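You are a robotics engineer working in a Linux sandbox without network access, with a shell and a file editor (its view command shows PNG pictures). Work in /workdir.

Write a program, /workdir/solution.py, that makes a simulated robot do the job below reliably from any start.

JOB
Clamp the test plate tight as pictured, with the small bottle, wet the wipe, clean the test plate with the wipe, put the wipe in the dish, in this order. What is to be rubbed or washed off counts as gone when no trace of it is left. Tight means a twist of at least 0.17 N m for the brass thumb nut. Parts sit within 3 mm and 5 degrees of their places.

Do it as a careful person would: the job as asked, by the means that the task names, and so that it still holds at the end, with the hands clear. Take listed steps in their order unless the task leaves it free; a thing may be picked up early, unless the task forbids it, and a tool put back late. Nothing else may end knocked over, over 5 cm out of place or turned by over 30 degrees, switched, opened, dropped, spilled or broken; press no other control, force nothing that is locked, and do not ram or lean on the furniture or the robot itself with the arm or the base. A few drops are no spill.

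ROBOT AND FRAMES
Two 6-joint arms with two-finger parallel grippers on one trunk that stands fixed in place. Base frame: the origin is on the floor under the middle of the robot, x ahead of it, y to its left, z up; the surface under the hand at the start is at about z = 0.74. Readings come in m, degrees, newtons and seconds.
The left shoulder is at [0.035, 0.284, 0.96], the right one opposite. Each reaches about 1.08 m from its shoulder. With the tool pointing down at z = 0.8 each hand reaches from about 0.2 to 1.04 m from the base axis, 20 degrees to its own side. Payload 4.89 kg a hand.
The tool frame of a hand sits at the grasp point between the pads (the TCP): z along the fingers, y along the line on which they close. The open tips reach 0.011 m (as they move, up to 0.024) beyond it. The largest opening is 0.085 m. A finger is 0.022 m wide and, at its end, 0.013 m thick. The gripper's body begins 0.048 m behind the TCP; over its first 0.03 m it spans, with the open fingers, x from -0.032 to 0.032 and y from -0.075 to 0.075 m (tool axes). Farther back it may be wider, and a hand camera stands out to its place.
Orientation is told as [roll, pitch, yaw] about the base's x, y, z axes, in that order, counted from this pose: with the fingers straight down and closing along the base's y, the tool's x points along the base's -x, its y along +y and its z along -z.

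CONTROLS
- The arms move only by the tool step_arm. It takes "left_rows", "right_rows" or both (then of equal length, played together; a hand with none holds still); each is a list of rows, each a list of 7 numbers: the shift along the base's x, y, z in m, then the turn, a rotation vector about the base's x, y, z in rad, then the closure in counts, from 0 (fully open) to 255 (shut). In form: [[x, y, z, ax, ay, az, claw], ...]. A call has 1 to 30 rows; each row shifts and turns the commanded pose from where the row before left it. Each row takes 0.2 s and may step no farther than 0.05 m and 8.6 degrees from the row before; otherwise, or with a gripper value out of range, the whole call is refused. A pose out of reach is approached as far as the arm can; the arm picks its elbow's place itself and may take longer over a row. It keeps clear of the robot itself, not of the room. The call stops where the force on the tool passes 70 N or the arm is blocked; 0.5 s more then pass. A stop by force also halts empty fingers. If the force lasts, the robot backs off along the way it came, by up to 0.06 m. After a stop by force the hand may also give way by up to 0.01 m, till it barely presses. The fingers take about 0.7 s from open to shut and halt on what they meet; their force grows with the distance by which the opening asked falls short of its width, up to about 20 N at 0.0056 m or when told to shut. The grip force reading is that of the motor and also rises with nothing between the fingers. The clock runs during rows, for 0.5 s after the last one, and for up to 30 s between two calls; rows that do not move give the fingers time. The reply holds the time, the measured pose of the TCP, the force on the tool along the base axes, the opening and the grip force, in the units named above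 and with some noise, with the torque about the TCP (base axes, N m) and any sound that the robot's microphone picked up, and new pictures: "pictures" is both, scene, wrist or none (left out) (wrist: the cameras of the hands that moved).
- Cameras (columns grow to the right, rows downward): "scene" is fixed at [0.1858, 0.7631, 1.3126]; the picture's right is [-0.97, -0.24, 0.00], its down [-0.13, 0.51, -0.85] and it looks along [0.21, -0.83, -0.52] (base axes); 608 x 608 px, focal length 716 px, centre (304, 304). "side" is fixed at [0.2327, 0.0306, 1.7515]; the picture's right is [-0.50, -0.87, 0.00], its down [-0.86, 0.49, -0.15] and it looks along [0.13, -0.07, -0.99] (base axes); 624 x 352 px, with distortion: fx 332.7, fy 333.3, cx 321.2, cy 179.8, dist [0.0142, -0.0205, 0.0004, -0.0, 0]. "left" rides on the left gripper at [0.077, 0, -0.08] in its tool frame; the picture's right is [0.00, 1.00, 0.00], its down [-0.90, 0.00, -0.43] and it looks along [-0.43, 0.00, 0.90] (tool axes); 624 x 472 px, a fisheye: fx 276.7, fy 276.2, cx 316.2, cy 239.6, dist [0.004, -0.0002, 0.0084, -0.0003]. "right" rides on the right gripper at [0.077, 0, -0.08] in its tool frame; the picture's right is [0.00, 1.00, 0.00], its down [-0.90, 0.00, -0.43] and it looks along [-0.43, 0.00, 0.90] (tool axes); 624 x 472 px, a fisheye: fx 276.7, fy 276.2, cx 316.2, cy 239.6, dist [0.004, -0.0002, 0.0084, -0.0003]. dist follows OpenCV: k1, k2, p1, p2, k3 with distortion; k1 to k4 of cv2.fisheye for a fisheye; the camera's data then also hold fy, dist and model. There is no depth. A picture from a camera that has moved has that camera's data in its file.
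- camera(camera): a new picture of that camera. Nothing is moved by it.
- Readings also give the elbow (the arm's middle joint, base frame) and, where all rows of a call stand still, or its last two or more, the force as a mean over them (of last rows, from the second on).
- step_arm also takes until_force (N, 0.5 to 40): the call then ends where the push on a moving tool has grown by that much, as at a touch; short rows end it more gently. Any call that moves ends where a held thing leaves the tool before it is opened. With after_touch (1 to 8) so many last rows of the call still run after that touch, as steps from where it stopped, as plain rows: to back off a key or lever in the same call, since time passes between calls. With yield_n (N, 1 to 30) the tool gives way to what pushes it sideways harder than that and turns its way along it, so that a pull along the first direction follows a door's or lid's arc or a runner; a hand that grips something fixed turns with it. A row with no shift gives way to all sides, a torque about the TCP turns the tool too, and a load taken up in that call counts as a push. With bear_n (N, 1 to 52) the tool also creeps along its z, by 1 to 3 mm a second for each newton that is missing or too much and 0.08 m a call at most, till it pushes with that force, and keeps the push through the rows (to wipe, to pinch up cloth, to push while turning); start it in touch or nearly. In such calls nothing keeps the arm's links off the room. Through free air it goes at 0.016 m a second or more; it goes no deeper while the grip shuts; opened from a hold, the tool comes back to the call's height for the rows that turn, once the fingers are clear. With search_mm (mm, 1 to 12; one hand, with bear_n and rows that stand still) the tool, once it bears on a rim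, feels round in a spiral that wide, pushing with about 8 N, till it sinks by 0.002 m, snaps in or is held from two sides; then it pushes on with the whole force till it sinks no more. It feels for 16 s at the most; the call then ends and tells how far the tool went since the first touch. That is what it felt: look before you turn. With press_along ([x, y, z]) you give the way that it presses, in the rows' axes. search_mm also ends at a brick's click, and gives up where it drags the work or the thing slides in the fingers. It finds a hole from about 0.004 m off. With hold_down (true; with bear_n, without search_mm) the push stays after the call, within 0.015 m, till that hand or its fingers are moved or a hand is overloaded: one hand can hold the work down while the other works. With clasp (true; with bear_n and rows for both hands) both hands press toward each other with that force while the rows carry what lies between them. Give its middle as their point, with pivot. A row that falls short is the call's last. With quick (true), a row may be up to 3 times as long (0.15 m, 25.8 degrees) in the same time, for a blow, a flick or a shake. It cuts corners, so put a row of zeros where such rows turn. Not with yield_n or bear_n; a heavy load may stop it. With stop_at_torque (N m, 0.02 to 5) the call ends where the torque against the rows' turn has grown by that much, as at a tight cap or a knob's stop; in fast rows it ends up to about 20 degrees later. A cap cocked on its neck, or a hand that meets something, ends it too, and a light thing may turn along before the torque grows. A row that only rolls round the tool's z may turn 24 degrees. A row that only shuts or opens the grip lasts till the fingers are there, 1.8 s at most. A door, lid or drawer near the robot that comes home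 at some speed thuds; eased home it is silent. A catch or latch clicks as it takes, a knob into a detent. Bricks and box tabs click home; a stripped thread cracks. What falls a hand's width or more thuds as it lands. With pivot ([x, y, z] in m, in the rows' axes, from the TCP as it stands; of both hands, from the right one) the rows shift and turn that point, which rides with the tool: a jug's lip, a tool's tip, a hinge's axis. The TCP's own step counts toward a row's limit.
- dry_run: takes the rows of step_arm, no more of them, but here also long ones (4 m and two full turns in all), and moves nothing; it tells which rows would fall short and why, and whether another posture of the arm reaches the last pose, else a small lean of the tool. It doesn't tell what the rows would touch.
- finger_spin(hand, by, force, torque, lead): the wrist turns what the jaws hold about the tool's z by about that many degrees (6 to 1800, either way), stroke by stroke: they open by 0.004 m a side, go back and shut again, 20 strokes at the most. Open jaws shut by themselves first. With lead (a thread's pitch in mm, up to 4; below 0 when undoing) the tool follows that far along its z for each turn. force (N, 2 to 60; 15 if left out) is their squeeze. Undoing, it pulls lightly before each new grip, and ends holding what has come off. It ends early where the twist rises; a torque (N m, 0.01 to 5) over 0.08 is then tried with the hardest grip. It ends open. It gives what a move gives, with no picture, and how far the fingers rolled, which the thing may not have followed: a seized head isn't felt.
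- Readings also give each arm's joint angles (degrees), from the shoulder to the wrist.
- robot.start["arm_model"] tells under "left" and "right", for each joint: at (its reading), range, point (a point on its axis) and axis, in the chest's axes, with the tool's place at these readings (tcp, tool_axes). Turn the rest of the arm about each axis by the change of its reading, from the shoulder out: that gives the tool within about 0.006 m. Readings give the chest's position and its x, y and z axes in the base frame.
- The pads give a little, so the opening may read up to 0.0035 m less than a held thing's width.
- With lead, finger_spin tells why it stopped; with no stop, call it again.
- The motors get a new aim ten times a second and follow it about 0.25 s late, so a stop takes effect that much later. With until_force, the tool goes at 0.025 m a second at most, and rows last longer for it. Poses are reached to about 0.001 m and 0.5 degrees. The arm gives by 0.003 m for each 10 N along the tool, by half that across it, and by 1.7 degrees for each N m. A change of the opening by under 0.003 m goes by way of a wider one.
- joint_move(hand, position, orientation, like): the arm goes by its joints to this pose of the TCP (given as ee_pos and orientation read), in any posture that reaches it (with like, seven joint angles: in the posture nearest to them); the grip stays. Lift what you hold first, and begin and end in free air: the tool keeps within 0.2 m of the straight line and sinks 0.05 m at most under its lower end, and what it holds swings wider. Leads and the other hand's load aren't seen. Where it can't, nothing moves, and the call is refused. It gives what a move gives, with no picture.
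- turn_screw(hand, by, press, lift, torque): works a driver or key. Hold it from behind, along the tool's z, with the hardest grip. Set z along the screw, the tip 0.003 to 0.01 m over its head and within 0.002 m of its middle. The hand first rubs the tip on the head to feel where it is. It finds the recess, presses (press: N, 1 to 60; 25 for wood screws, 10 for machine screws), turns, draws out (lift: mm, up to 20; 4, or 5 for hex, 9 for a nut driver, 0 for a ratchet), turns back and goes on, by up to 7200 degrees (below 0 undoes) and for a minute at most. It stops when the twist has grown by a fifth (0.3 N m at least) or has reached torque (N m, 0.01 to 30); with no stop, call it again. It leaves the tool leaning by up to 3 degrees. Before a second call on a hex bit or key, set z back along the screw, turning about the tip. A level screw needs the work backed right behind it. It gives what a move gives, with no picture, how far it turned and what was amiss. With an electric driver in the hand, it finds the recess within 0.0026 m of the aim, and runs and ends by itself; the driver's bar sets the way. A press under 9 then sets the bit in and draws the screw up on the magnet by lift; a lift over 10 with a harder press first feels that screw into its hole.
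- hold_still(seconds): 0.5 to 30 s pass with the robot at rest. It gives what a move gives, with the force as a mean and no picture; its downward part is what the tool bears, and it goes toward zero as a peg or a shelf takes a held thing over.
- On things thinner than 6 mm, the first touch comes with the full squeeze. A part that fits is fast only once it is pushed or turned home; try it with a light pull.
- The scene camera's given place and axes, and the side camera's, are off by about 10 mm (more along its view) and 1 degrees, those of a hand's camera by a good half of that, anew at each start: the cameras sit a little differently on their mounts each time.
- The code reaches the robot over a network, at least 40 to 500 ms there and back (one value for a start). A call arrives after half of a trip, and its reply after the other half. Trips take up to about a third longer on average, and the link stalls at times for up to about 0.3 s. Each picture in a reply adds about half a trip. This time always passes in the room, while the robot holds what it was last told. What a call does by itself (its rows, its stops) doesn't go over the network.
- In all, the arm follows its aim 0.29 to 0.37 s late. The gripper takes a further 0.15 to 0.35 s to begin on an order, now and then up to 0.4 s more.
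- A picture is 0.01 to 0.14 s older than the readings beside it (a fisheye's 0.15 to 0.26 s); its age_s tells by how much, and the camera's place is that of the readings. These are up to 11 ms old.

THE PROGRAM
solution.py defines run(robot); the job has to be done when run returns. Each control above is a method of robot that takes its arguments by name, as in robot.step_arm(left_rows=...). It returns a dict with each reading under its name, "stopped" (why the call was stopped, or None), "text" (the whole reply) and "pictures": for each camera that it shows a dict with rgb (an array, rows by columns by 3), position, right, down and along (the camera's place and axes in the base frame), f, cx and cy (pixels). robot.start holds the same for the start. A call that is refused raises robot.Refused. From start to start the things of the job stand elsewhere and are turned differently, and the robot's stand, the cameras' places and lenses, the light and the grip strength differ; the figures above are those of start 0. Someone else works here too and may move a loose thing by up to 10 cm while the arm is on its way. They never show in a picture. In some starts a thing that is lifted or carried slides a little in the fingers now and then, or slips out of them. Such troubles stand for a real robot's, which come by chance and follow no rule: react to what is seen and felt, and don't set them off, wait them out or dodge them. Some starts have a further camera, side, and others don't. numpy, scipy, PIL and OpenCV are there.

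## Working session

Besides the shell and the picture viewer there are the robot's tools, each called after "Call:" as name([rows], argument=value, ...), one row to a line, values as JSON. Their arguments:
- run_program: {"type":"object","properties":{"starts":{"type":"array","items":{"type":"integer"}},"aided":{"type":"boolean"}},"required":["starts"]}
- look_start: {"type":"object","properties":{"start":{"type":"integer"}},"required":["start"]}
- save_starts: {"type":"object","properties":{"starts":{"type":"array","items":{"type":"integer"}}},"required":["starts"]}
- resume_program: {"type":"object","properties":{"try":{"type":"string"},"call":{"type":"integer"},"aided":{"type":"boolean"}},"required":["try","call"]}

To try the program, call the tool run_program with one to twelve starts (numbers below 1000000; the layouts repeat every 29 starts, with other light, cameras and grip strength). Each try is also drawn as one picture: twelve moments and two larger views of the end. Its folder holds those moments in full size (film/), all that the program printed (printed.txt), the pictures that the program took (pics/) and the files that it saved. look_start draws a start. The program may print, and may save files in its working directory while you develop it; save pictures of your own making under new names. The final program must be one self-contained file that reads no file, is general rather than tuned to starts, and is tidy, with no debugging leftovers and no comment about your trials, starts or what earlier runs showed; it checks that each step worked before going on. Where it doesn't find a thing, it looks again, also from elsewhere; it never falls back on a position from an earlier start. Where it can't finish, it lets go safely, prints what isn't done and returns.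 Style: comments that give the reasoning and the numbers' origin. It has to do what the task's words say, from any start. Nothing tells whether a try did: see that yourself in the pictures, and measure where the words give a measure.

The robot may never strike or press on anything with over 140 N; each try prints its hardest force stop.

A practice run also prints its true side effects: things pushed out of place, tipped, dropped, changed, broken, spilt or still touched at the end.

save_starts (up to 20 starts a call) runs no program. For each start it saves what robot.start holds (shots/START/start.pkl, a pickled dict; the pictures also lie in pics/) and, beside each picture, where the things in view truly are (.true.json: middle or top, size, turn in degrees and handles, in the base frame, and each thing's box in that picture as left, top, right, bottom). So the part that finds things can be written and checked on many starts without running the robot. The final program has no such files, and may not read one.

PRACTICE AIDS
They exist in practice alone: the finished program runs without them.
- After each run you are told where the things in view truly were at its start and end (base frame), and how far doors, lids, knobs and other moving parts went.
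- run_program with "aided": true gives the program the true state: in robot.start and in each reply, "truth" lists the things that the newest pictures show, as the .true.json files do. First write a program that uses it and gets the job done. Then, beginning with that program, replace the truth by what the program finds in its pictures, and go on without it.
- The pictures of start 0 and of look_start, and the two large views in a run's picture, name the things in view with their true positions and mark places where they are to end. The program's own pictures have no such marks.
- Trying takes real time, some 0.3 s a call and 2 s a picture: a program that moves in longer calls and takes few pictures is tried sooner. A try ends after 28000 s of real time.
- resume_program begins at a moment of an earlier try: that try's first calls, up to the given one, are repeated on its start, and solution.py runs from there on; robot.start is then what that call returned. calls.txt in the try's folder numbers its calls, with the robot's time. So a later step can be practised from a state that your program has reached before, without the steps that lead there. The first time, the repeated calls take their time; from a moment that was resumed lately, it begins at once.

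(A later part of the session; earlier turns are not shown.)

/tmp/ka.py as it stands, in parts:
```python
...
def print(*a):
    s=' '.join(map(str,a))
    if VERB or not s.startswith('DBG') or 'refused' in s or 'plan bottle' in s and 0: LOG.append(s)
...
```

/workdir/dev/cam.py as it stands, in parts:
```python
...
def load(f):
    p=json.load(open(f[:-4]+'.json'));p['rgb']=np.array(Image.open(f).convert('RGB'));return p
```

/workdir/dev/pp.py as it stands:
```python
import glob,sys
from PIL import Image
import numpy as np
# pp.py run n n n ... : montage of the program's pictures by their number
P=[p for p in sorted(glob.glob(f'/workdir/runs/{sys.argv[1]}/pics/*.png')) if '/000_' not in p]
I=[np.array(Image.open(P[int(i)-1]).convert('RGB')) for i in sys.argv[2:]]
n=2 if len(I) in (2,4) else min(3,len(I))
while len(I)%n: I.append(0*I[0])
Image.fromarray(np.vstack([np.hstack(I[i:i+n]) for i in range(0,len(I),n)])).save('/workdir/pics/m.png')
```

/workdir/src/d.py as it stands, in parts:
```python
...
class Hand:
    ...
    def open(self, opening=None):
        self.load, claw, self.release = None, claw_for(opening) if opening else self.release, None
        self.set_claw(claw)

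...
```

```bash
cd /workdir; ls runs | tail -12; for s in 13 1 2; do echo == $s; grep -n -E "shades|cover|gathered|pinch|stopped|Trouble|DBG wipe|smear|plan wipe" runs/041_start$s/dbg.txt | cut -c1-190 | head -42; done
```

```text
039_start3
039_start8
040_start0
040_start1
040_start3
040_start8
041_start0
041_start1
041_start13
041_start14
041_start2
041_start8
== 13
26:[54 p25 134s] Trouble: the silver bar is not where it was
30:[57 p26 139s] Trouble: the silver bar is not where it was
77:[148 p52 675s] DBG shades from above left [1.23 1.24 1.25 1.25 1.25]
88:[165 p56 720s] DBG cover 0.95151997 256
93:[178 p58 757s] DBG shades from above left [0.99 1.01 1.04 1.11 1.13]
94:[179 p58 757s] DBG plan wipe left pick [ 0.402 -0.26   0.752  7.957 -0.   ] put [ 0.447  0.033  0.781 89.966 -0.   ] open 0.085
97:[189 p62 790s] DBG gathered 0.0245 0.2 [-0.3, 0.5, 0.7]
98:[191 p62 793s] DBG pinch 0.0245 0.2
99:[192 p62 795s] Trouble: the fingers have missed the wipe
100:[194 p63 800s] DBG wipe [ 0.4006 -0.2514  0.74   -0.0336 -0.    ] [np.float64(49.52), np.float64(24.28)]
101:[195 p63 800s] DBG plan wipe left pick [  0.401  -0.252   0.755 179.966  -0.   ] put [  0.447   0.033   0.781 -90.034  -0.   ] open 0.074
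102:[199 p63 822s] DBG gathered 0.0147 0.4 [0.6, -0.9, 2.8]
103:[201 p63 825s] DBG pinch 0.0147 0.2
104:[202 p63 827s] Trouble: the fingers have missed the wipe
105:[204 p64 835s] DBG wipe [ 0.3996 -0.257   0.74   -0.0336 -0.    ] [np.float64(49.160000000000004), np.float64(13.200000000000001)]
106:[205 p64 835s] DBG plan wipe left pick [  0.4    -0.257   0.756 179.966  -0.   ] put [ 0.447  0.033  0.781 89.966 -0.   ] open 0.072
107:[209 p64 859s] DBG gathered 0.0159 0.7 [0.1, 0.0, 3.3]
108:[211 p64 863s] DBG pinch 0.0157 0.1
109:[212 p64 864s] Trouble: the fingers have missed the wipe
110:[214 p65 873s] DBG wipe [ 0.401  -0.2565  0.74   -0.0336 -0.    ] [np.float64(48.88)]
111:[215 p65 873s] DBG plan wipe left pick [  0.401  -0.256   0.756 179.966  -0.   ] put [ 0.447  0.033  0.781 89.966 -0.   ] open 0.070
112:[219 p65 933s] DBG gathered 0.016 0.4 [0.7, 0.2, 0.2]
113:[221 p65 936s] DBG pinch 0.016 0.4
114:[222 p65 938s] Trouble: the fingers have missed the wipe
115:[224 p66 946s] DBG wipe [ 0.4    -0.2453  0.74   -0.0336 -0.    ] [np.float64(45.24)]
116:[225 p66 946s] DBG plan wipe left pick [ 0.4   -0.246  0.757 -0.034 -0.   ] put [  0.447   0.033   0.781 -90.034  -0.   ] open 0.066
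117:[228 p66 965s] DBG gathered 0.0187 7.5 [-0.8, 0.1, 0.5]
118:[230 p66 968s] DBG pinch 0.0187 7.0
119:[231 p66 971s] DBG stopped stopped in row 11 (left hand): the held thing left the tool; the commanded pose is now the measured one
120:[231 p66 971s] Trouble: stopped in row 11 (left hand): the held thing left the tool; the commanded pose is now the measured one
121:[234 p67 977s] DBG wipe [ 0.4138 -0.1332  0.74   -0.0336 -0.    ] [np.float64(33.44)]
122:[235 p67 977s] DBG plan wipe left pick [  0.392  -0.125   0.79  -60.034  -0.   ] put [  0.447   0.033   0.781 -90.034  -0.   ] open 0.062
123:[239 p67 1005s] DBG gathered 0.0167 2.1 [1.9, -1.2, 1.2]
124:[241 p67 1008s] DBG pinch 0.0159 0.2
125:[242 p67 1010s] Trouble: the fingers have missed the wipe
== 1
83:[173 p54 644s] DBG shades from above left [1.23 1.26 1.27 1.3  1.31]
94:[190 p58 684s] DBG cover 0.66722023 256
95:[190 p58 684s] Trouble: the wipe is not under the bottle
107:[213 p63 740s] DBG cover 1.0 256
111:[225 p65 777s] DBG shades from above left [0.94 0.95 0.97 0.98 1.  ]
112:[226 p65 777s] DBG plan wipe left pick [ 0.402 -0.26   0.752  7.952 -0.   ] put [ 0.447  0.032  0.781 89.973 -0.   ] open 0.085
115:[235 p69 796s] DBG stopped stopped in row 5 (left hand): the held thing left the tool; the commanded pose is now the measured one
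116:[235 p69 796s] Trouble: stopped in row 5 (left hand): the held thing left the tool; the commanded pose is now the measured one
117:[238 p70 802s] DBG wipe [ 0.4031 -0.2556  0.74   -0.027  -0.    ] [np.float64(55.2)]
118:[239 p70 802s] DBG plan wipe left pick [ 0.403 -0.256  0.751 59.973 -0.   ] put [ 0.447  0.032  0.781 89.973 -0.   ] open 0.085
119:[243 p70 823s] DBG gathered 0.0158 1.8 [-0.5, 0.6, 2.8]
120:[244 p70 824s] DBG stopped stopped in row 4 (left hand): the held thing left the tool; the commanded pose is now the measured one
121:[244 p70 824s] Trouble: stopped in row 4 (left hand): the held thing left the tool; the commanded pose is now the measured one
122:[247 p71 831s] DBG wipe [ 0.4017 -0.256   0.74   -0.027  -0.    ] [np.float64(28.76)]
123:[248 p71 831s] DBG plan wipe left pick [   0.402   -0.256    0.761 -120.027   -0.   ] put [ 0.447  0.032  0.781 89.973 -0.   ] open 0.049
124:[251 p71 849s] DBG gathered 0.0178 6.8 [0.6, 0.4, -0.1]
125:[253 p71 852s] DBG pinch 0.0178 6.8
126:[254 p71 854s] DBG stopped stopped in row 10 (left hand): the held thing left the tool; the commanded pose is now the measured one
127:[254 p71 854s] Trouble: stopped in row 10 (left hand): the held thing left the tool; the commanded pose is now the measured one
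128:[257 p72 861s] DBG wipe [ 0.4387 -0.2188  0.74   -0.027  -0.    ] [np.float64(24.28)]
129:[258 p72 861s] DBG plan wipe left pick [  0.437  -0.219   0.761 -90.027  -0.   ] put [ 0.447  0.032  0.781 89.973 -0.   ] open 0.049
130:[261 p72 883s] DBG gathered 0.0181 6.2 [0.0, 0.3, 0.3]
131:[263 p72 886s] DBG pinch 0.0181 6.4
132:[264 p72 888s] DBG stopped stopped in row 8 (left hand): the held thing left the tool; the commanded pose is now the measured one
133:[264 p72 888s] Trouble: stopped in row 8 (left hand): the held thing left the tool; the commanded pose is now the measured one
134:[267 p73 894s] DBG wipe [ 0.4438 -0.166   0.74   -0.027  -0.    ] [np.float64(28.64)]
135:[269 p73 900s] DBG plan wipe right pick [  0.444  -0.166   0.777 -90.027  -0.   ] put [ 0.447  0.032  0.781 89.973 -0.   ] open 0.051
136:[272 p73 916s] DBG gathered 0.0176 4.8 [0.3, -0.7, 0.7]
137:[274 p73 919s] DBG pinch 0.0176 4.5
138:[275 p73 921s] DBG stopped stopped in row 7 (right hand): the held thing left the tool; the commanded pose is now the measured one
139:[275 p73 921s] Trouble: stopped in row 7 (right hand): the held thing left the tool; the commanded pose is now the measured one
140:[279 p74 932s] DBG wipe [ 0.451  -0.1432  0.74   -0.027  -0.    ] [np.float64(30.400000000000002)]
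141:[290 p75 966s] DBG smear [-0.014  0.012  0.024] 1.0
142:[292 p76 975s] DBG wipe [ 0.4502  0.0395  0.74   -0.027  -0.    ] [np.float64(31.0)]
143:[301 p77 1003s] DBG smear [0.    0.026 0.236] 1.0
144:[302 p78 1007s] DBG wipe [ 0.4466  0.0322  0.74   -0.027  -0.    ] [np.float64(27.76), np.float64(11.08)]
145:[312 p79 1040s] DBG smear [-0.022  0.011  0.197] 1.0
146:[313 p80 1044s] DBG wipe [ 0.4456  0.0315  0.74   -0.027  -0.    ] [np.float64(27.92)]
147:[322 p81 1072s] DBG smear [-0.007  0.022  0.237] 1.0
148:[323 p82 1078s] DBG wipe [ 0.4473  0.0317  0.74   -0.027  -0.    ] [np.float64(26.96)]
149:[333 p83 1110s] DBG smear [-0.023  0.018  0.239] 1.0
150:[335 p84 1119s] DBG wipe [ 0.4479  0.0322  0.74   -0.027  -0.    ] [np.float64(27.84)]
== 2
70:[147 p50 607s] DBG shades from above left [1.23 1.25 1.3  1.38 1.42]
123:[247 p54 719s] DBG cover 0.67751086 256
124:[247 p54 719s] Trouble: the wipe is not under the bottle
148:[295 p59 798s] DBG cover 0.6658626 256
149:[295 p59 798s] Trouble: the wipe is not under the bottle
167:[339 p64 865s] DBG cover 0.66513455 256
168:[339 p64 865s] Trouble: the wipe is not under the bottle
213:[409 p69 984s] DBG cover 0.68270725 256
214:[409 p69 984s] Trouble: the wipe is not under the bottle
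231:[450 p74 1052s] DBG cover 0.6808911 256
232:[450 p74 1052s] Trouble: the wipe is not under the bottle
247:[483 p79 1118s] DBG cover 0.6835069 256
248:[483 p79 1118s] Trouble: the wipe is not under the bottle
```

```bash
cd /workdir; python3 dev/pp.py 041_start1 58 63 70 72; cp pics/m.png pics/m1.png; python3 dev/pp.py 041_start2 54 59; sed -n 70,130p runs/041_start2/dbg.txt | cut -c1-230 | awk 'NR<12 || NR>44'
```

```text
[147 p50 607s] DBG shades from above left [1.23 1.25 1.3  1.38 1.42]
[149 p51 611s] DBG check bottle q=0.94 moved [1.7 0.2 0. ] 0.00
[151 p52 615s] DBG check wipe q=0.97 moved [-0.1  0.   0. ] -0.04
[155 p52 615s] DBG refused left [([0.54, 0.08, 0.87, -78.04, -60.0], True), ([0.34, -0.23, 0.9, -135.0, -60.0], False), ([0.56, 0.01, 0.83, -78.04, -60.0], True)]
[159 p52 615s] DBG refused left [([0.54, 0.08, 0.87, -78.04, -60.0], True), ([0.33, -0.22, 0.9, -120.0, -60.0], False), ([0.56, 0.01, 0.83, -78.04, -60.0], True)]
[163 p52 615s] DBG refused left [([0.56, 0.08, 0.87, -93.04, -60.0], True), ([0.34, -0.23, 0.9, -135.0, -60.0], False), ([0.56, 0.01, 0.83, -93.04, -60.0], True)]
[167 p52 615s] DBG refused left [([0.56, 0.08, 0.87, -93.04, -60.0], True), ([0.33, -0.22, 0.9, -120.0, -60.0], False), ([0.56, 0.01, 0.83, -93.04, -60.0], True)]
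[171 p52 615s] DBG refused left [([0.58, 0.07, 0.87, -108.04, -60.0], True), ([0.34, -0.23, 0.91, -135.0, -60.0], False), ([0.56, 0.01, 0.83, -108.04, -60.0], True)]
[175 p52 615s] DBG refused left [([0.58, 0.07, 0.87, -108.04, -60.0], True), ([0.33, -0.22, 0.91, -120.0, -60.0], False), ([0.56, 0.01, 0.83, -108.04, -60.0], True)]
[179 p52 615s] DBG refused left [([0.54, 0.08, 0.87, -78.04, -60.0], True), ([0.26, -0.25, 0.9, -15.0, -60.0], False), ([0.56, 0.01, 0.83, -78.04, -60.0], True)]
[183 p52 615s] DBG refused left [([0.54, 0.08, 0.87, -78.04, -60.0], True), ([0.25, -0.26, 0.9, 0.0, -60.0], False), ([0.56, 0.01, 0.83, -78.04, -60.0], True)]
[235 p53 696s] DBG squeeze 124 25.9 43.9
[237 p53 699s] DBG squeeze 112 0.1 43.9
[238 p53 701s] DBG squeeze 114 4.2 43.9
[239 p53 703s] DBG squeeze 116 8.3 43.9
[240 p53 704s] DBG squeeze 118 12.7 43.9
[241 p53 706s] DBG squeeze 120 17.1 43.9
[242 p53 707s] DBG squeeze 122 16.9 43.9
[243 p53 708s] DBG squeeze 124 25.8 43.9
[243 p53 708s] DBG grasp 124 0.0483 25.8
[247 p54 719s] DBG cover 0.67751086 256
[247 p54 719s] Trouble: the wipe is not under the bottle
[253 p55 736s] DBG find bottle merit 0.49 [   0.5577    0.0052    0.74   -167.9888   -0.    ]
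[255 p56 739s] DBG check bottle q=0.86 moved [-0.2  0.1  0. ] 0.00
[257 p57 743s] DBG check wipe q=0.97 moved [ 0.3 -0.3  0. ] 0.07
[262 p57 754s] DBG refused left [([0.54, 0.08, 0.87, -77.99, -60.0], True), ([0.33, -0.22, 0.9, -120.0, -60.0], False), ([0.56, 0.01, 0.83, -77.99, -60.0], True)]
[266 p57 754s] DBG refused left [([0.54, 0.08, 0.87, -77.99, -60.0], True), ([0.34, -0.23, 0.9, -135.0, -60.0], False), ([0.56, 0.01, 0.83, -77.99, -60.0], True)]
[270 p57 754s] DBG refused left [([0.56, 0.08, 0.87, -92.99, -60.0], True), ([0.34, -0.23, 0.9, -135.0, -60.0], False), ([0.56, 0.01, 0.83, -92.99, -60.0], True)]
```

View /workdir/pics/m1.png

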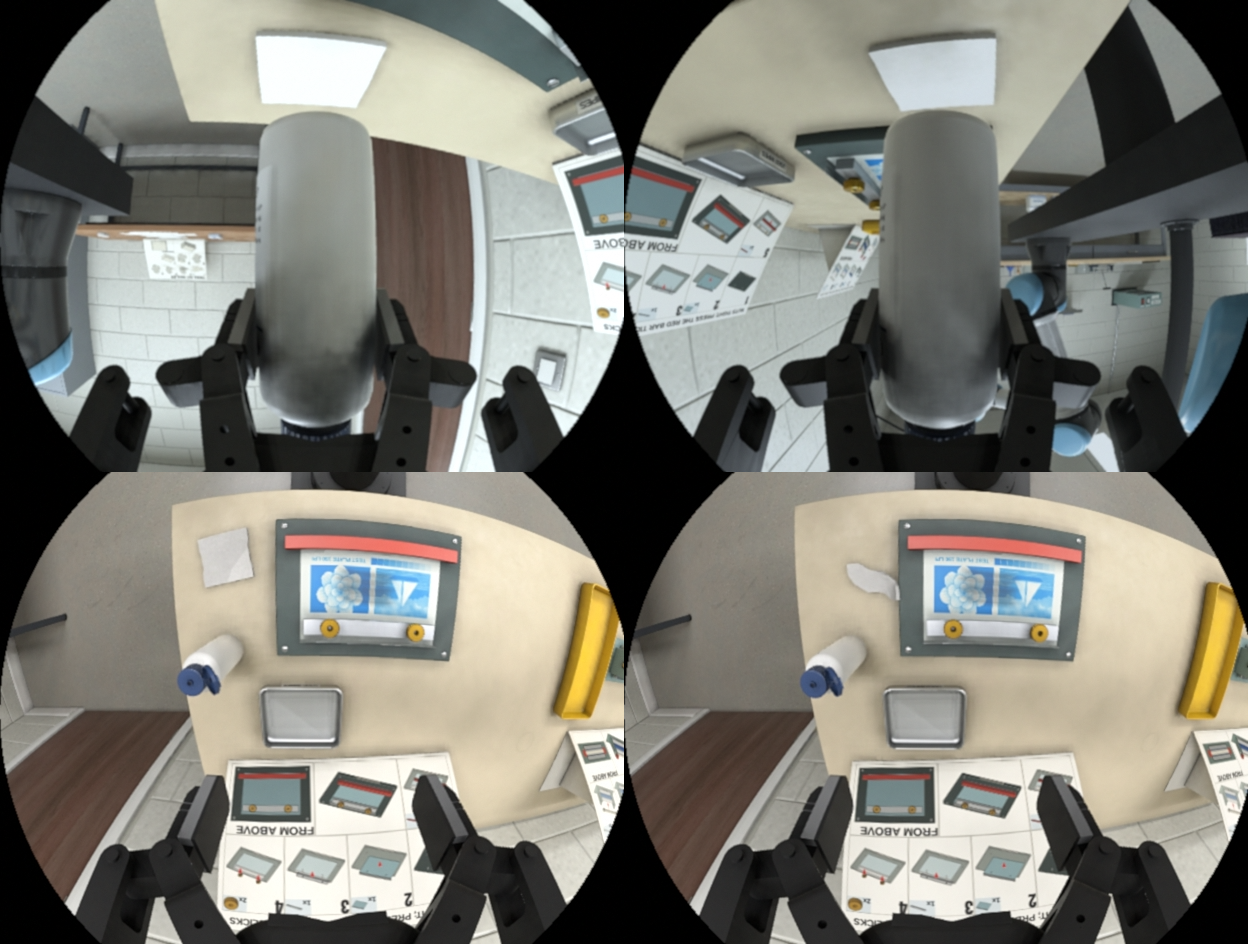

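View /workdir/pics/m.png

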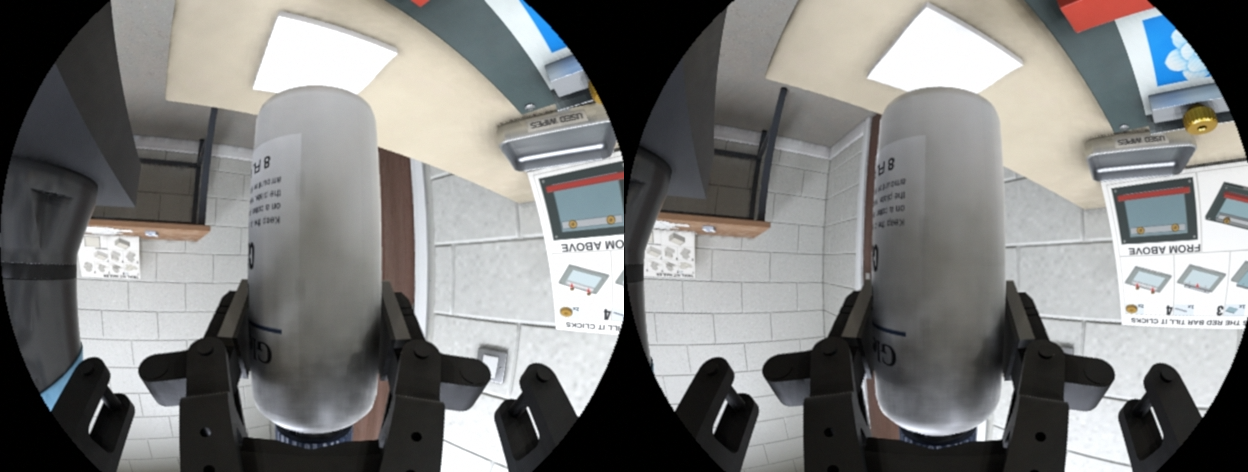

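```bash
cd /workdir; for s in 2 0 1 8 13 14; do echo == $s; grep -E "squeeze|grasp|cover" runs/041_start$s/dbg.txt | awk '{ if ($5=="squeeze") printf "%s:%s ", $6,$7; else if ($5=="grasp") printf "| grasp %s %s\n", $7,$8; else print "cover"}' | head -12; done; cat src/b.py | sed -n 1,110p
```

```text
== 2
112:0.3 114:7.9 116:7.6 118:13.2 120:17.3 122:17.1 124:25.9 112:0.3 114:7.6 116:7.8 118:12.3 120:17.0 122:16.7 124:25.8 112:0.0 114:4.7 116:8.4 118:12.8 120:16.9 122:17.5 124:26.2 112:0.0 114:5.1 116:8.5 118:12.7 120:16.9 122:17.3 124:25.9 112:0.1 114:4.2 116:8.3 118:12.7 120:17.1 122:16.9 124:25.8 | grasp 0.0483 25.8
cover
112:0.0 114:4.4 116:8.5 118:13.0 120:16.6 122:17.5 124:26.0 112:0.5 114:8.1 116:8.1 118:12.5 120:17.2 122:21.8 | grasp 0.0483 21.8
cover
112:1.1 114:7.6 116:7.8 118:12.3 120:17.5 122:21.2 | grasp 0.0483 21.2
cover
112:0.0 114:3.9 116:8.4 118:12.6 120:16.7 122:17.2 124:25.9 112:1.1 114:4.2 116:7.8 118:12.8 120:17.4 122:17.6 124:26.2 112:0.1 114:4.2 116:8.5 118:13.1 120:16.9 122:16.9 124:26.3 112:0.1 114:5.9 116:8.5 118:12.8 120:16.7 122:17.4 124:25.4 112:0.0 114:8.2 116:8.0 118:12.8 120:17.0 122:17.0 124:25.5 | grasp 0.0483 25.5
cover
112:0.1 114:3.3 116:8.7 118:12.9 120:17.3 122:21.5 | grasp 0.0485 21.5
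cover
112:0.0 114:5.9 116:8.3 118:12.7 120:17.3 122:21.2 | grasp 0.0484 21.2
cover
== 0
112:1.0 114:5.4 116:5.6 118:7.7 120:11.1 112:1.0 114:3.6 116:6.6 118:9.6 | grasp 0.0486 9.6
cover
120:9.7 122:11.4 112:5.0 114:5.7 116:9.7 | grasp 0.0492 9.7
112:5.8 114:6.3 116:7.2 118:11.8 | grasp 0.049 11.8
== 1
112:1.4 114:2.9 116:7.3 118:9.9 120:12.8 | grasp 0.049 12.8
112:1.1 114:7.6 116:7.6 118:9.4 120:13.2 | grasp 0.0488 13.2
cover
112:1.5 114:7.2 116:7.0 118:9.9 120:12.8 | grasp 0.0486 12.8
cover
122:14.7 == 8
112:0.0 114:5.3 116:5.8 118:9.1 120:11.3 122:14.6 | grasp 0.0481 14.6
cover
124:17.8 == 13
112:1.0 114:3.5 116:6.2 118:6.3 120:10.9 | grasp 0.0485 10.9
cover
122:10.6 124:13.1 == 14
112:1.3 114:6.3 116:6.0 118:9.5 120:9.7 122:13.2 124:15.8 | grasp 0.0486 15.8
cover
126:19.5 

# ---------------------------------------------------------------- pictures

class View:
    """A picture of a hand's fisheye camera."""

    def __init__(self, picture, hand, hand_frame, opening):
        self.rgb = picture["rgb"].astype(np.float32)
        self.hand, self.hand_frame, self.opening = hand, hand_frame, opening
        u, _, vt = np.linalg.svd(np.array([picture["right"], picture["down"], picture["along"]]).T)
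        self.given = np.eye(4)
        self.given[:3, :3], self.given[:3, 3] = u @ vt, picture["position"]
        self.focal = np.array([picture["f"], picture["fy"]])
        self.centre = np.array([picture["cx"], picture["cy"]])
        self.dist = picture["dist"]
        self.table_colour = None

    @property
    def camera(self):
        F = self.given @ self.hand.mount
        F[:2, 3] -= self.hand.bias
        return F

    def project(self, points, camera=None):
        p = local(self.camera if camera is None else camera, points)
        r = np.hypot(p[..., 0], p[..., 1]) + 1e-12
        t = np.arctan2(r, p[..., 2])
        t = t * np.polyval([*self.dist[::-1], 1], t * t)
        return p[..., :2] * (t / r)[..., None] * self.focal + self.centre

    def free_pixels(self, margin=0.003):
        """Mask of the pixels that are inside the lens circle and not hidden by the fingers."""
        rows, cols = self.rgb.shape[:2]
        mask = np.zeros((rows, cols), np.uint8)
        cv2.circle(mask, (cols // 2, rows // 2), int(0.48 * cols), 1, -1)
        mask[:4] = mask[-4:] = 0
        balls = gripper_balls(self.opening)
        balls = balls[balls[:, 2] < 0.09]
        centres = place(self.hand_frame, balls[:, :3])
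        distance = np.linalg.norm(centres - self.camera[:3, 3], axis=1)
        for (u, v), r in zip(self.project(centres), (balls[:, 3] + margin) / distance * self.focal[0]):
            cv2.circle(mask, (int(u), int(v)), int(r + 1), 0, -1)
        return mask

    def sample(self, pixels, image=None):
        """Colours (or the values of another image) at an array of pixels."""
        grid = pixels.astype(np.float32).reshape(-1, pixels.shape[-2], 2)
        out = cv2.remap(self.rgb if image is None else image, grid, None, cv2.INTER_LINEAR)
        return out.reshape(pixels.shape[:-1] + out.shape[2:])

    def colours(self, points):
        """Colours at world points, divided by the table's, and which of the points are seen."""
        pixels = self.project(points)
        return self.sample(pixels) / self.table_colour, self.sample(pixels, self.free_pixels()) > 0

    def balance(self, base):
        """Take the table's colour from the ground round the base, most of which is bare."""
        x, y = np.meshgrid(np.arange(-0.11, 0.26, 0.008), np.arange(-0.29, 0.42, 0.008))
        ground = np.stack([x, y, 0 * x], -1)[(abs(x) > 0.11) | (abs(y) > 0.145)]
        pixels = self.project(place(base, ground))
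        rgb = self.sample(pixels)[self.sample(pixels, self.free_pixels()) > 0] + 1
        tint = rgb / rgb.mean(1, keepdims=True)
        if self.hand.tint is None:
            self.hand.tint = np.median(tint, 0)
        bare = np.abs(tint - self.hand.tint).max(1) < 0.04
        if bare.sum() > 40:
            self.hand.brightness = np.median(rgb[bare].mean(1))
        self.table_colour = (self.hand.tint * self.hand.brightness).astype(np.float32)


# ---------------------------------------------------------------- fitting edges

# Weights on the table-balanced (r, g, b) that are higher inside a thing than round it.
DARK, RED, BLUE, YELLOW = (-1 / 3, -1 / 3, -1 / 3), (1, -1, 0), (-1, 0, 1), (0.5, 0.5, -1)
ANY = (0, 0, 0)  # for an edge whose background may be lighter or darker


def edge_points(xy, normal, z, colour, wall=0.0, fillet=0.0):
    """Rows of: point on a top edge, level outward normal, colour weights, wall, fillet.

    Where the camera sees the wall under an edge, the outline is the wall's foot.  A wall of
    nan means that the edge is used only where it is the outline itself.
    """
    return np.array([[*p, z, *n, 0, *colour, wall, fillet] for p, n in zip(xy, normal)])


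def rectangle(x0, x1, y0, y1, z, colour, spacing=0.004, **more):
    xy, normal = [], []
    for a, b, n in (((x0, y0), (x1, y0), (0, -1)), ((x0, y1), (x1, y1), (0, 1)),
                    ((x0, y0), (x0, y1), (-1, 0)), ((x1, y0), (x1, y1), (1, 0))):
        length = np.hypot(b[0] - a[0], b[1] - a[1])
        count, corner = max(10, int(length / spacing)), min(0.2, 0.008 / length)
        xy += [np.add(a, t * np.subtract(b, a)) for t in np.linspace(corner, 1 - corner, count)]
        normal += [n] * count
    return edge_points(xy, normal, z, colour, **more)


def circle(x, y, radius, z, colour, count=32, **more):
    turn = np.linspace(0, 2 * np.pi, count, endpoint=False)
    normal = np.stack([np.cos(turn), np.sin(turn)], 1)
    return edge_points(normal * radius + (x, y), normal, z, colour, **more)


def outline(edges, F, view, blockers):
    """The edge points that this view should show, moved onto the outline (in the frame F)."""
    eye = local(F, view.camera[:3, 3])
    point, normal, wall, fillet = edges[:, :3].copy(), edges[:, 3:6], edges[:, 9], edges[:, 10]
    facing = ((eye - point) * normal).sum(1)
    point[:, 2] -= np.where(facing > 0, np.nan_to_num(wall), 0)
```

```bash
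cd /workdir; grep -n -i -E "wipe|cloth" truth.txt | head; python3 - <<'E'
import json,glob
f=sorted(glob.glob('/workdir/shots/0/pics/*.true.json'))[0]
for t in json.load(open(f)) if isinstance(json.load(open(f)),list) else json.load(open(f))['things']:
    if 'wipe' in t['name']: print(t)
E
sed -n 176,200p runs/041_start13/calls.txt | cut -c1-260
```

```text
14:   wipe (0.302, -0.26, 0.743) None None 
31:   wipe (0.402, -0.26, 0.743) None None 
48:   wipe (0.302, -0.26, 0.743) None None 
65:   wipe (0.302, -0.26, 0.743) None None 
82:   wipe (0.352, -0.26, 0.743) None None 
98:   wipe (0.402, -0.21, 0.743) None None 
115:   wipe (0.402, -0.26, 0.743) None None 
130:   wipe (0.402, -0.26, 0.743) None None 
146:   wipe (0.352, -0.36, 0.743) None None 
161:   wipe (0.352, -0.26, 0.743) None None 
{'name': 'wipe', 'centre': [0.302, -0.26, 0.743], 'corners': [[0.259, -0.228, 0.743], [0.27, -0.303, 0.743], [0.345, -0.292, 0.743], [0.334, -0.217, 0.743]], 'top_z': 0.744, 'box': [44, 43, 103, 111]}
176 751.2 s step_arm
177 751.4 s dry_run
178 756.7 s step_arm
179 757.2 s dry_run
180 757.6 s dry_run
181 760.1 s step_arm
182 760.6 s dry_run
183 762.4 s step_arm
184 765.7 s step_arm
185 767.5 s step_arm
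186 768.6 s step_arm
187 773.9 s step_arm
188 782.6 s step_arm
189 789.8 s step_arm
190 791.5 s step_arm
191 793.1 s step_arm
192 795.0 s step_arm
193 796.6 s step_arm
194 799.5 s step_arm
195 800.6 s dry_run
196 807.2 s step_arm
197 812.3 s step_arm
198 819.5 s step_arm
199 821.5 s step_arm
200 823.1 s step_arm
```

```bash
cd /workdir; for s in 0 8 14; do echo == $s; grep -E "gathered|pinch|DBG stopped|DBG wipe|smear|plan wipe|Trouble: the [df]" runs/041_start$s/dbg.txt | cut -c1-150 | sed 's/np.float64//g; s/; the commanded.*//' | head -34; done; for r in 033_start3 040_start3 040_start1; do echo == $r; grep -E "gathered|pinch|DBG stopped|DBG wipe|smear|plan wipe" runs/$r/dbg.txt | cut -c1-150; done; grep -l -i -E "wipe|pinch" dev/e*.py
```

```text
== 0
[292 p65 1103s] DBG plan wipe left pick [ 0.302 -0.26   0.752 97.976 -0.   ] put [ 0.347  0.032  0.781 89.956 -0.   ] open 0.085
[298 p68 1115s] DBG plan wipe left pick [ 0.302 -0.26   0.752 97.976 -0.   ] put [  0.347   0.032   0.781 -90.044  -0.   ] open 0.085
[308 p72 1147s] DBG gathered 0.0255 0.9 [0.4, 1.3, 4.7]
[310 p72 1150s] DBG pinch 0.0261 1.5
[311 p72 1153s] DBG stopped stopped in row 8 (left hand): the held thing left the tool
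[314 p73 1159s] DBG wipe [ 0.3055 -0.2366  0.74   -0.0436 -0.    ] [(28.64)]
[315 p73 1159s] DBG plan wipe left pick [ 0.306 -0.237  0.762 89.956 -0.   ] put [  0.347   0.032   0.781 -90.044  -0.   ] open 0.044
[318 p73 1176s] DBG gathered 0.0183 6.9 [-0.5, -0.7, -0.7]
[320 p73 1179s] DBG pinch 0.0183 6.8
[321 p73 1182s] DBG stopped stopped in row 10 (left hand): the held thing left the tool
[324 p74 1188s] DBG wipe [ 0.3134 -0.1887  0.74   -0.0436 -0.    ] [(32.52)]
[325 p74 1188s] DBG plan wipe left pick [ 0.309 -0.207  0.758 89.956 -0.   ] put [ 0.347  0.032  0.781 89.956 -0.   ] open 0.062
[328 p74 1204s] DBG gathered 0.0156 4.5 [-0.4, 0.3, 0.5]
[330 p74 1208s] DBG pinch 0.0156 4.2
[336 p75 1224s] DBG wipe [ 0.3428  0.0505  0.74   -0.0436 -0.    ] [(40.24)]
[345 p76 1253s] DBG smear [-0.024  0.005  0.02 ] 1.0
[346 p77 1255s] DBG wipe [ 0.3555  0.0375  0.74   -0.0436 -0.    ] [(39.08)]
[347 p77 1255s] DBG plan wipe left pick [  0.349   0.02    0.78  -90.044  -0.   ] put [ 0.347  0.032  0.781 89.956 -0.   ] open 0.046
[350 p77 1276s] DBG gathered 0.0182 4.9 [1.0, -0.9, 1.3]
[352 p77 1280s] DBG pinch 0.0182 5.1
[353 p77 1285s] DBG stopped stopped in row 20 (left hand): the held thing left the tool
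[356 p78 1292s] DBG wipe [ 0.3109  0.0388  0.74   -0.0436 -0.    ] [(35.480000000000004)]
[357 p78 1292s] DBG plan wipe left pick [  0.307   0.039   0.783 -90.044  -0.   ] put [ 0.347  0.032  0.781 89.956 -0.   ] open 0.085
[362 p78 1334s] DBG gathered 0.0169 0.0 [0.1, -0.2, -0.1]
[364 p78 1337s] DBG pinch 0.0169 0.1
[365 p78 1339s] Trouble: the fingers have missed the wipe
[367 p79 1347s] DBG wipe [ 0.3269  0.0384  0.74   -0.0436 -0.    ] [(32.52)]
[376 p80 1376s] DBG smear [-0.014  0.019  0.21 ] 1.0
[377 p81 1378s] DBG wipe [ 0.3411  0.0298  0.74   -0.0436 -0.    ] [(32.28)]
[386 p82 1412s] DBG smear [0.009 0.062 0.318] 1.0
[388 p83 1422s] DBG wipe [ 0.3499  0.0286  0.74   -0.0436 -0.    ] [(28.84)]
[398 p84 1455s] DBG smear [-0.017  0.009  0.086] 1.0
[400 p85 1464s] DBG wipe [ 0.3463  0.0338  0.74   -0.0436 -0.    ] [(30.32)]
[409 p86 1493s] DBG smear [-0.008  0.023  0.074] 1.0
== 8
[169 p54 673s] DBG plan wipe left pick [ 0.352 -0.36   0.752  7.928 -0.   ] put [ 0.397 -0.068  0.781 89.944 -0.   ] open 0.085
[179 p58 704s] DBG gathered 0.0252 2.3 [-0.1, 1.1, 3.6]
[181 p58 707s] DBG pinch 0.0248 2.2
[187 p59 724s] DBG wipe [ 0.3911 -0.0767  0.74   -0.0561 -0.    ] [(36.160000000000004)]
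[196 p60 752s] DBG smear [-0.01   0.021  0.246] 1.0
[197 p61 756s] DBG wipe [ 0.3981 -0.069   0.74   -0.0561 -0.    ] [(37.12)]
[206 p62 784s] DBG smear [-0.012  0.021  0.247] 1.0
[207 p63 788s] DBG wipe [ 0.3957 -0.0685  0.74   -0.0561 -0.    ] [(41.480000000000004)]
[216 p64 816s] DBG smear [-0.007  0.024  0.203] 1.0
[217 p65 820s] DBG wipe [ 0.398  -0.0685  0.74   -0.0561 -0.    ] [(36.28)]
[226 p66 848s] DBG smear [-0.01   0.023  0.163] 1.0
[227 p67 852s] DBG wipe [ 0.3945 -0.0674  0.74   -0.0561 -0.    ] [(38.160000000000004)]
[236 p68 880s] DBG smear [-0.01   0.023  0.214] 1.0
[236 p68 880s] Trouble: the smear doesn't come off
[237 p69 884s] DBG wipe [ 0.4014 -0.0681  0.74   -0.0561 -0.    ] [(36.12)]
[246 p70 914s] DBG smear [-0.01   0.02   0.163] 1.0
[247 p71 916s] DBG wipe [ 0.3934 -0.0684  0.74   -0.0561 -0.    ] [(38.800000000000004)]
[256 p72 944s] DBG smear [0.001 0.036 0.224] 1.0
[257 p73 949s] DBG wipe [ 0.4006 -0.0672  0.74   -0.0561 -0.    ] [(38.92)]
[266 p74 977s] DBG smear [-0.005  0.034  0.14 ] 1.0
[267 p75 982s] DBG wipe [ 0.3927 -0.0676  0.74   -0.0561 -0.    ] [(39.12)]
[276 p76 1010s] DBG smear [-0.024 -0.004  0.095] 1.0
[277 p77 1014s] DBG wipe [ 0.3994 -0.0684  0.74   -0.0561 -0.    ] [(34.04)]
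[286 p78 1042s] DBG smear [-0.027  0.013  0.121] 1.0
[287 p79 1046s] DBG wipe [ 0.3963 -0.068   0.74   -0.0561 -0.    ] [(35.6)]
[296 p80 1074s] DBG smear [-0.024  0.012  0.128] 1.0
[296 p80 1074s] Trouble: the smear doesn't come off
[297 p81 1078s] DBG wipe [ 0.3963 -0.0679  0.74   -0.0561 -0.    ] [(36.4)]
[307 p82 1110s] DBG smear [-0.013  0.02   0.114] 1.0
[309 p83 1119s] DBG wipe [ 0.3953 -0.0661  0.74   -0.0561 -0.    ] [(43.24)]
[318 p84 1148s] DBG smear [-0.01   0.02   0.171] 1.0
[319 p85 1150s] DBG wipe [ 0.4016 -0.0688  0.74   -0.0561 -0.    ] [(33.6)]
[328 p86 1178s] DBG smear [-0.013  0.021  0.17 ] 1.0
[329 p87 1182s] DBG wipe [ 0.393  -0.0682  0.74   -0.0561 -0.    ] [(37.76)]
== 14
[169 p54 725s] DBG plan wipe left pick [  0.383  -0.115   0.752 -37.327  -0.   ] put [ 0.622  0.06   0.781 44.749 -0.   ] open 0.085
[179 p58 757s] DBG gathered 0.0259 2.6 [-0.4, 0.6, 4.3]
[181 p58 760s] DBG pinch 0.0255 2.1
[187 p59 778s] DBG wipe [  0.6372   0.0672   0.74   -45.2514  -0.    ] [(38.92)]
[196 p60 808s] DBG smear [-0.013  0.017  0.028] 1.0
[197 p61 811s] DBG wipe [  0.6244   0.0658   0.74   -45.2514  -0.    ] [(36.12)]
[206 p62 840s] DBG smear [-0.011  0.02   0.057] 1.0
[209 p64 847s] DBG wipe [  0.6229   0.0616   0.74   -45.2514  -0.    ] [(36.92)]
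[210 p64 847s] DBG plan wipe left pick [   0.622    0.066    0.775 -165.251   -0.   ] put [  0.647  -0.204   0.768 113.465  -0.   ] open 0.066
[213 p64 880s] DBG gathered 0.018 5.3 [-0.3, -0.7, 0.6]
[215 p64 884s] DBG pinch 0.018 5.4
[216 p64 889s] DBG stopped stopped in row 19 (left hand): the held thing left the tool
[221 p66 901s] DBG wipe [  0.6385  -0.0173   0.74   -45.2514  -0.    ] [(40.32)]
[222 p66 901s] DBG plan wipe left pick [   0.638   -0.017    0.803 -135.251   -0.   ] put [  0.647  -0.204   0.768 -36.508  -0.   ] open 0.049
[226 p66 930s] DBG gathered 0.0173 2.2 [-3.8, -0.6, 0.2]
[228 p66 933s] DBG pinch 0.0167 1.2
[229 p67 939s] Trouble: the dish is not where it was
[230 p67 942s] DBG stopped stopped in row 7 (left hand): the held thing left the tool
[238 p70 968s] DBG wipe [  0.6424  -0.1655   0.74   -45.2514  -0.    ] [(31.240000000000002)]
[239 p70 968s] DBG plan wipe left pick [ 0.64  -0.163  0.778 44.749 -0.   ] put [ 0.647 -0.204  0.768 23.627 -0.   ] open 0.077
[244 p70 1052s] DBG gathered 0.0164 0.1 [0.4, -0.1, -0.2]
[246 p70 1055s] DBG pinch 0.0164 0.1
[247 p70 1057s] Trouble: the fingers have missed the wipe
[251 p72 1065s] DBG wipe [  0.6497  -0.181    0.74   -45.2514  -0.    ] [(32.480000000000004)]
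== 033_start3
[383 p71 836s] DBG plan wipe left pick [ 0.302 -0.258  0.752 97.442 -0.   ] put [ 0.347  0.029  0.781 89.987 -0.   ] open 0.085
[389 p74 866s] DBG pinch 0.0247 2.5
[397 p76 883s] DBG smear [0.178 0.309 0.363] 1.0
[405 p77 909s] DBG smear [-0.023  0.014  0.024] 1.0
[413 p78 935s] DBG smear [-0.021  0.018  0.025] 1.0
[416 p79 938s] DBG plan wipe left pick [ 0.348  0.029  0.778 89.903 -0.   ] put [  0.56   -0.141   0.768 129.862  -0.   ] open 0.053
[420 p80 949s] DBG stopped stopped in row 6 (left hand): the held thing left the tool; the commanded pose is now the measured one
[425 p81 955s] DBG plan wipe left pick [  0.348   0.029   0.778 -90.097  -0.   ] put [   0.56    -0.141    0.768 -170.138   -0.   ] open 0.053
[430 p83 976s] DBG pinch 0.0224 3.4
== 040_start3
[138 p25 198s] DBG plan wipe left pick [ 0.302 -0.26   0.752 97.958 -0.   ] put [  0.559  -0.142   0.768 129.913  -0.   ] open 0.085
[145 p27 219s] DBG pinch 0.018 8.2
[146 p28 223s] DBG stopped stopped in row 16 (left hand): the held thing left the tool; the commanded pose is now the measured one
[153 p30 232s] DBG plan wipe left pick [   0.54    -0.112    0.762 -104.138   -0.   ] put [  0.559  -0.141   0.768 159.773  -0.   ] open 0.053
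[158 p30 249s] DBG pinch 0.0164 0.0
[176 p37 286s] DBG plan wipe right pick [ 0.717 -0.381  0.762 91.862 -0.   ] put [ 0.578 -0.146  0.768 12.823 -0.   ] open 0.053
[181 p37 303s] DBG pinch 0.0164 0.0
[210 p49 359s] DBG plan wipe right pick [  0.687  -0.456   0.762 -56.138  -0.   ] put [  0.578  -0.146   0.768 -17.383  -0.   ] open 0.053
[215 p49 375s] DBG pinch 0.0165 0.1
== 040_start1
[157 p68 324s] DBG plan wipe right pick [ 0.402 -0.26   0.752  8.218 -0.   ] put [ 0.655 -0.15   0.768 90.32  -0.   ] open 0.085
[164 p70 344s] DBG pinch 0.0138 0.5
[181 p77 371s] DBG plan wipe right pick [ 0.284 -0.123  0.762 84.155 -0.   ] put [  0.655  -0.151   0.768 120.359  -0.   ] open 0.053
[186 p77 391s] DBG pinch 0.0173 0.1
[203 p84 419s] DBG plan wipe right pick [  0.811   0.077   0.762 156.155  -0.   ] put [   0.655   -0.15     0.768 -119.68    -0.   ] open 0.053
[206 p85 425s] DBG plan wipe right pick [  0.811   0.077   0.762 156.155  -0.   ] put [   0.655   -0.151    0.768 -149.73    -0.   ] open 0.053
[210 p86 439s] DBG plan wipe right pick [  0.811   0.077   0.762 -23.845  -0.   ] put [   0.654   -0.15     0.768 -119.864   -0.   ] open 0.053
[213 p87 446s] DBG plan wipe right pick [  0.811   0.077   0.762 -23.845  -0.   ] put [  0.654  -0.15    0.768 150.304  -0.   ] open 0.053
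dev/e10.py
dev/e12.py
dev/e13.py
dev/e14.py
dev/e17.py
dev/e19.py
dev/e9.py
```

```bash
cd /workdir; wc -l dev/e{9,10,12,13,14,17,19}.py; cat dev/e14.py | cut -c1-220 | head -50; echo ----; cat dev/e17.py | cut -c1-220 | head -40; ls runs | head -60 | tr '\n' ' '
```

```text
  20 dev/e9.py
  23 dev/e10.py
   9 dev/e12.py
   9 dev/e13.py
  11 dev/e14.py
  22 dev/e17.py
  36 dev/e19.py
 130 total
def run(robot):
    x=X(robot); h='right'; x.claw[h]=180
    def w(): x.pic(h); t=[t for t in x.log[-1]['truth'] if t['name'] in('wipe',)]; print('   ',t[0]['centre'],t[0]['top_z'],t[0]['corners'])
    def look(): x.go(h,[.35,.03,.825],ori(0,0,90)); x.still(h); w(); x.log[-1]['name']='look'
    x.go(h,[.35,.025,.785]); x.go(h,[.35,.025,.7815]); x.grip(h,100); x.by(h,[0,0,.015]); w(); x.grip(h,255); look()
    r=lambda dx,dy,n:[[dx/n,dy/n,0,0,0,0,255]]*n
    for i in range(3):
        x.go(h,[.35,.025,.79]); x.by(h,[0,0,-.03],until_force=2,tag='down'); w()
        x.rows(h,r(0,0,2)+r(0,-.115,8)+r(0,.08,6)+r(0,-.08,6)+r(0,.115,8),'rub',bear_n=8); w()
        x.by(h,[0,0,.04]); look()
    x.pic(h)
----
def run(robot):
    x=X(robot); h='right'; x.claw[h]=255
    def w(): x.pic(h); t=[t for t in x.log[-1]['truth'] if t['name'] in('wipe',)]; print('   ',t and (t[0]['centre'],t[0]['top_z'],t[0]['corners']))
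    x.go(h,[.352,.024,.80],ori(0,0,90),claw=95); x.still(h,3); w()
    x.go(h,[.352,.024,.783]); x.by(h,[0,0,-.02],until_force=3,tag='down'); w()
    x.rows(h,[[0]*6+[c] for c in (110,125,140,155,170,180,190,190,190)],'pinch',bear_n=3); x.claw[h]=190; w()
    x.by(h,[0,0,.01],tag='up'); w()
    x.by(h,[0,0,.03],tag='up'); x.still(h,10); w()
    d=x.truth('dish',h); c=np.array(d['centre'])
    x.go(h,[c[0],c[1],.82],ori(0,0,d['yaw']+180 if d['yaw']<0 else d['yaw'])); w()
    x.go(h,[c[0],c[1],.78]); x.by(h,[0,0,-.03],until_force=2,tag='down'); w()
    x.by(h,[0,0,.002]); x.grip(h,120); w(); x.by(h,[0,0,.05]); w()
    n=np.array([.388,-.246,.769])
    t=x.truth('brass thumb nut',h,near=n[:2]); n[:2]=t['centre'][:2]
    x.go(h,[c[0],c[1],.97]); x.go(h,[n[0],n[1],.97],ori(0,0,0)); x.go(h,[n[0],n[1],.80],claw=130)
    t=x.truth('brass thumb nut',h,near=n[:2]); n[:2]=t['centre'][:2]
    x.go(h,[n[0],n[1],.80]); x.go(h,n)
    x.go(h,[n[0],n[1],.97]) ; x.go(h,[.35,-.05,.97]); x.go(h,[.35,-.05,.9],ori(0,0,60),claw=160)
    for by in (30,60,100,150,200,300,100):
        print('j7 before',x.last['right_joint angles'][6],'by',by)
        o=x.keep(robot.finger_spin(hand=h,by=by,lead=1.0,torque=0.25),'spin',h); print(x.last['right_joint angles'][6]); x.cmd={}
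        x.go(h,R=ori(0,0,0)); x.go(h,R=ori(0,0,60)); x.still(h)
003_start0 004_start3 005_start3 006_start3 007_start3 008_start3 009_start3 010_start3 011_start3 012_start3 013_start3 014_start3 015_start3 016_start3 017_start3 018_start3 019_start3 020_start3 021_start3 022_start3 023_start3 024_start3 025_start0 025_start11 026_start0 026_start11 027_start3 028_start3 029_start3 030_start0 030_start1 030_start11 030_start14 030_start15 030_start16 030_start20 030_start21 030_start25 030_start27 030_start5 030_start7 031_start1 031_start3 032_start1 032_start14 032_start27 032_start3 033_start1 033_start14 033_start3 034_start0 034_start1 034_start8 035_start1 036_start1 037_start1 038_start1 039_start0 039_start10 039_start13 
```

```bash
cd /workdir; ls runs/041_start8 runs/041_start8/film | head -50; sed -n 164,172p runs/041_start8/calls.txt; sed -n 222,228p runs/041_start1/calls.txt
```

```text
runs/041_start8:
calls.txt
dbg.txt
film
film.png
fits.pkl
patch_187.png
patch_197.png
patch_207.png
patch_217.png
patch_227.png
patch_237.png
patch_247.png
patch_257.png
patch_267.png
patch_277.png
patch_287.png
patch_297.png
patch_309.png
patch_319.png
patch_329.png
patch_341.png
patch_351.png
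patch_361.png
patch_371.png
patch_381.png
patch_391.png
patch_403.png
patch_416.png
patch_426.png
patch_436.png
patch_446.png
patch_456.png
patch_466.png
patch_477.png
patch_487.png
patch_498.png
patch_510.png
patch_522.png
patch_534.png
patch_546.png
pics
printed.txt
solution.py

runs/041_start8/film:
00_0s.png
01_40s.png
02_65s.png
03_121s.png
164 660.4 s dry_run
165 663.8 s step_arm
166 667.4 s step_arm
167 667.6 s dry_run
168 673.2 s step_arm
169 673.7 s dry_run
170 674.1 s dry_run
171 676.5 s step_arm
172 677.1 s dry_run
222 768.6 s step_arm
223 771.7 s step_arm
224 771.9 s dry_run
225 777.1 s step_arm
226 777.5 s dry_run
227 777.9 s dry_run
228 780.3 s step_arm
```

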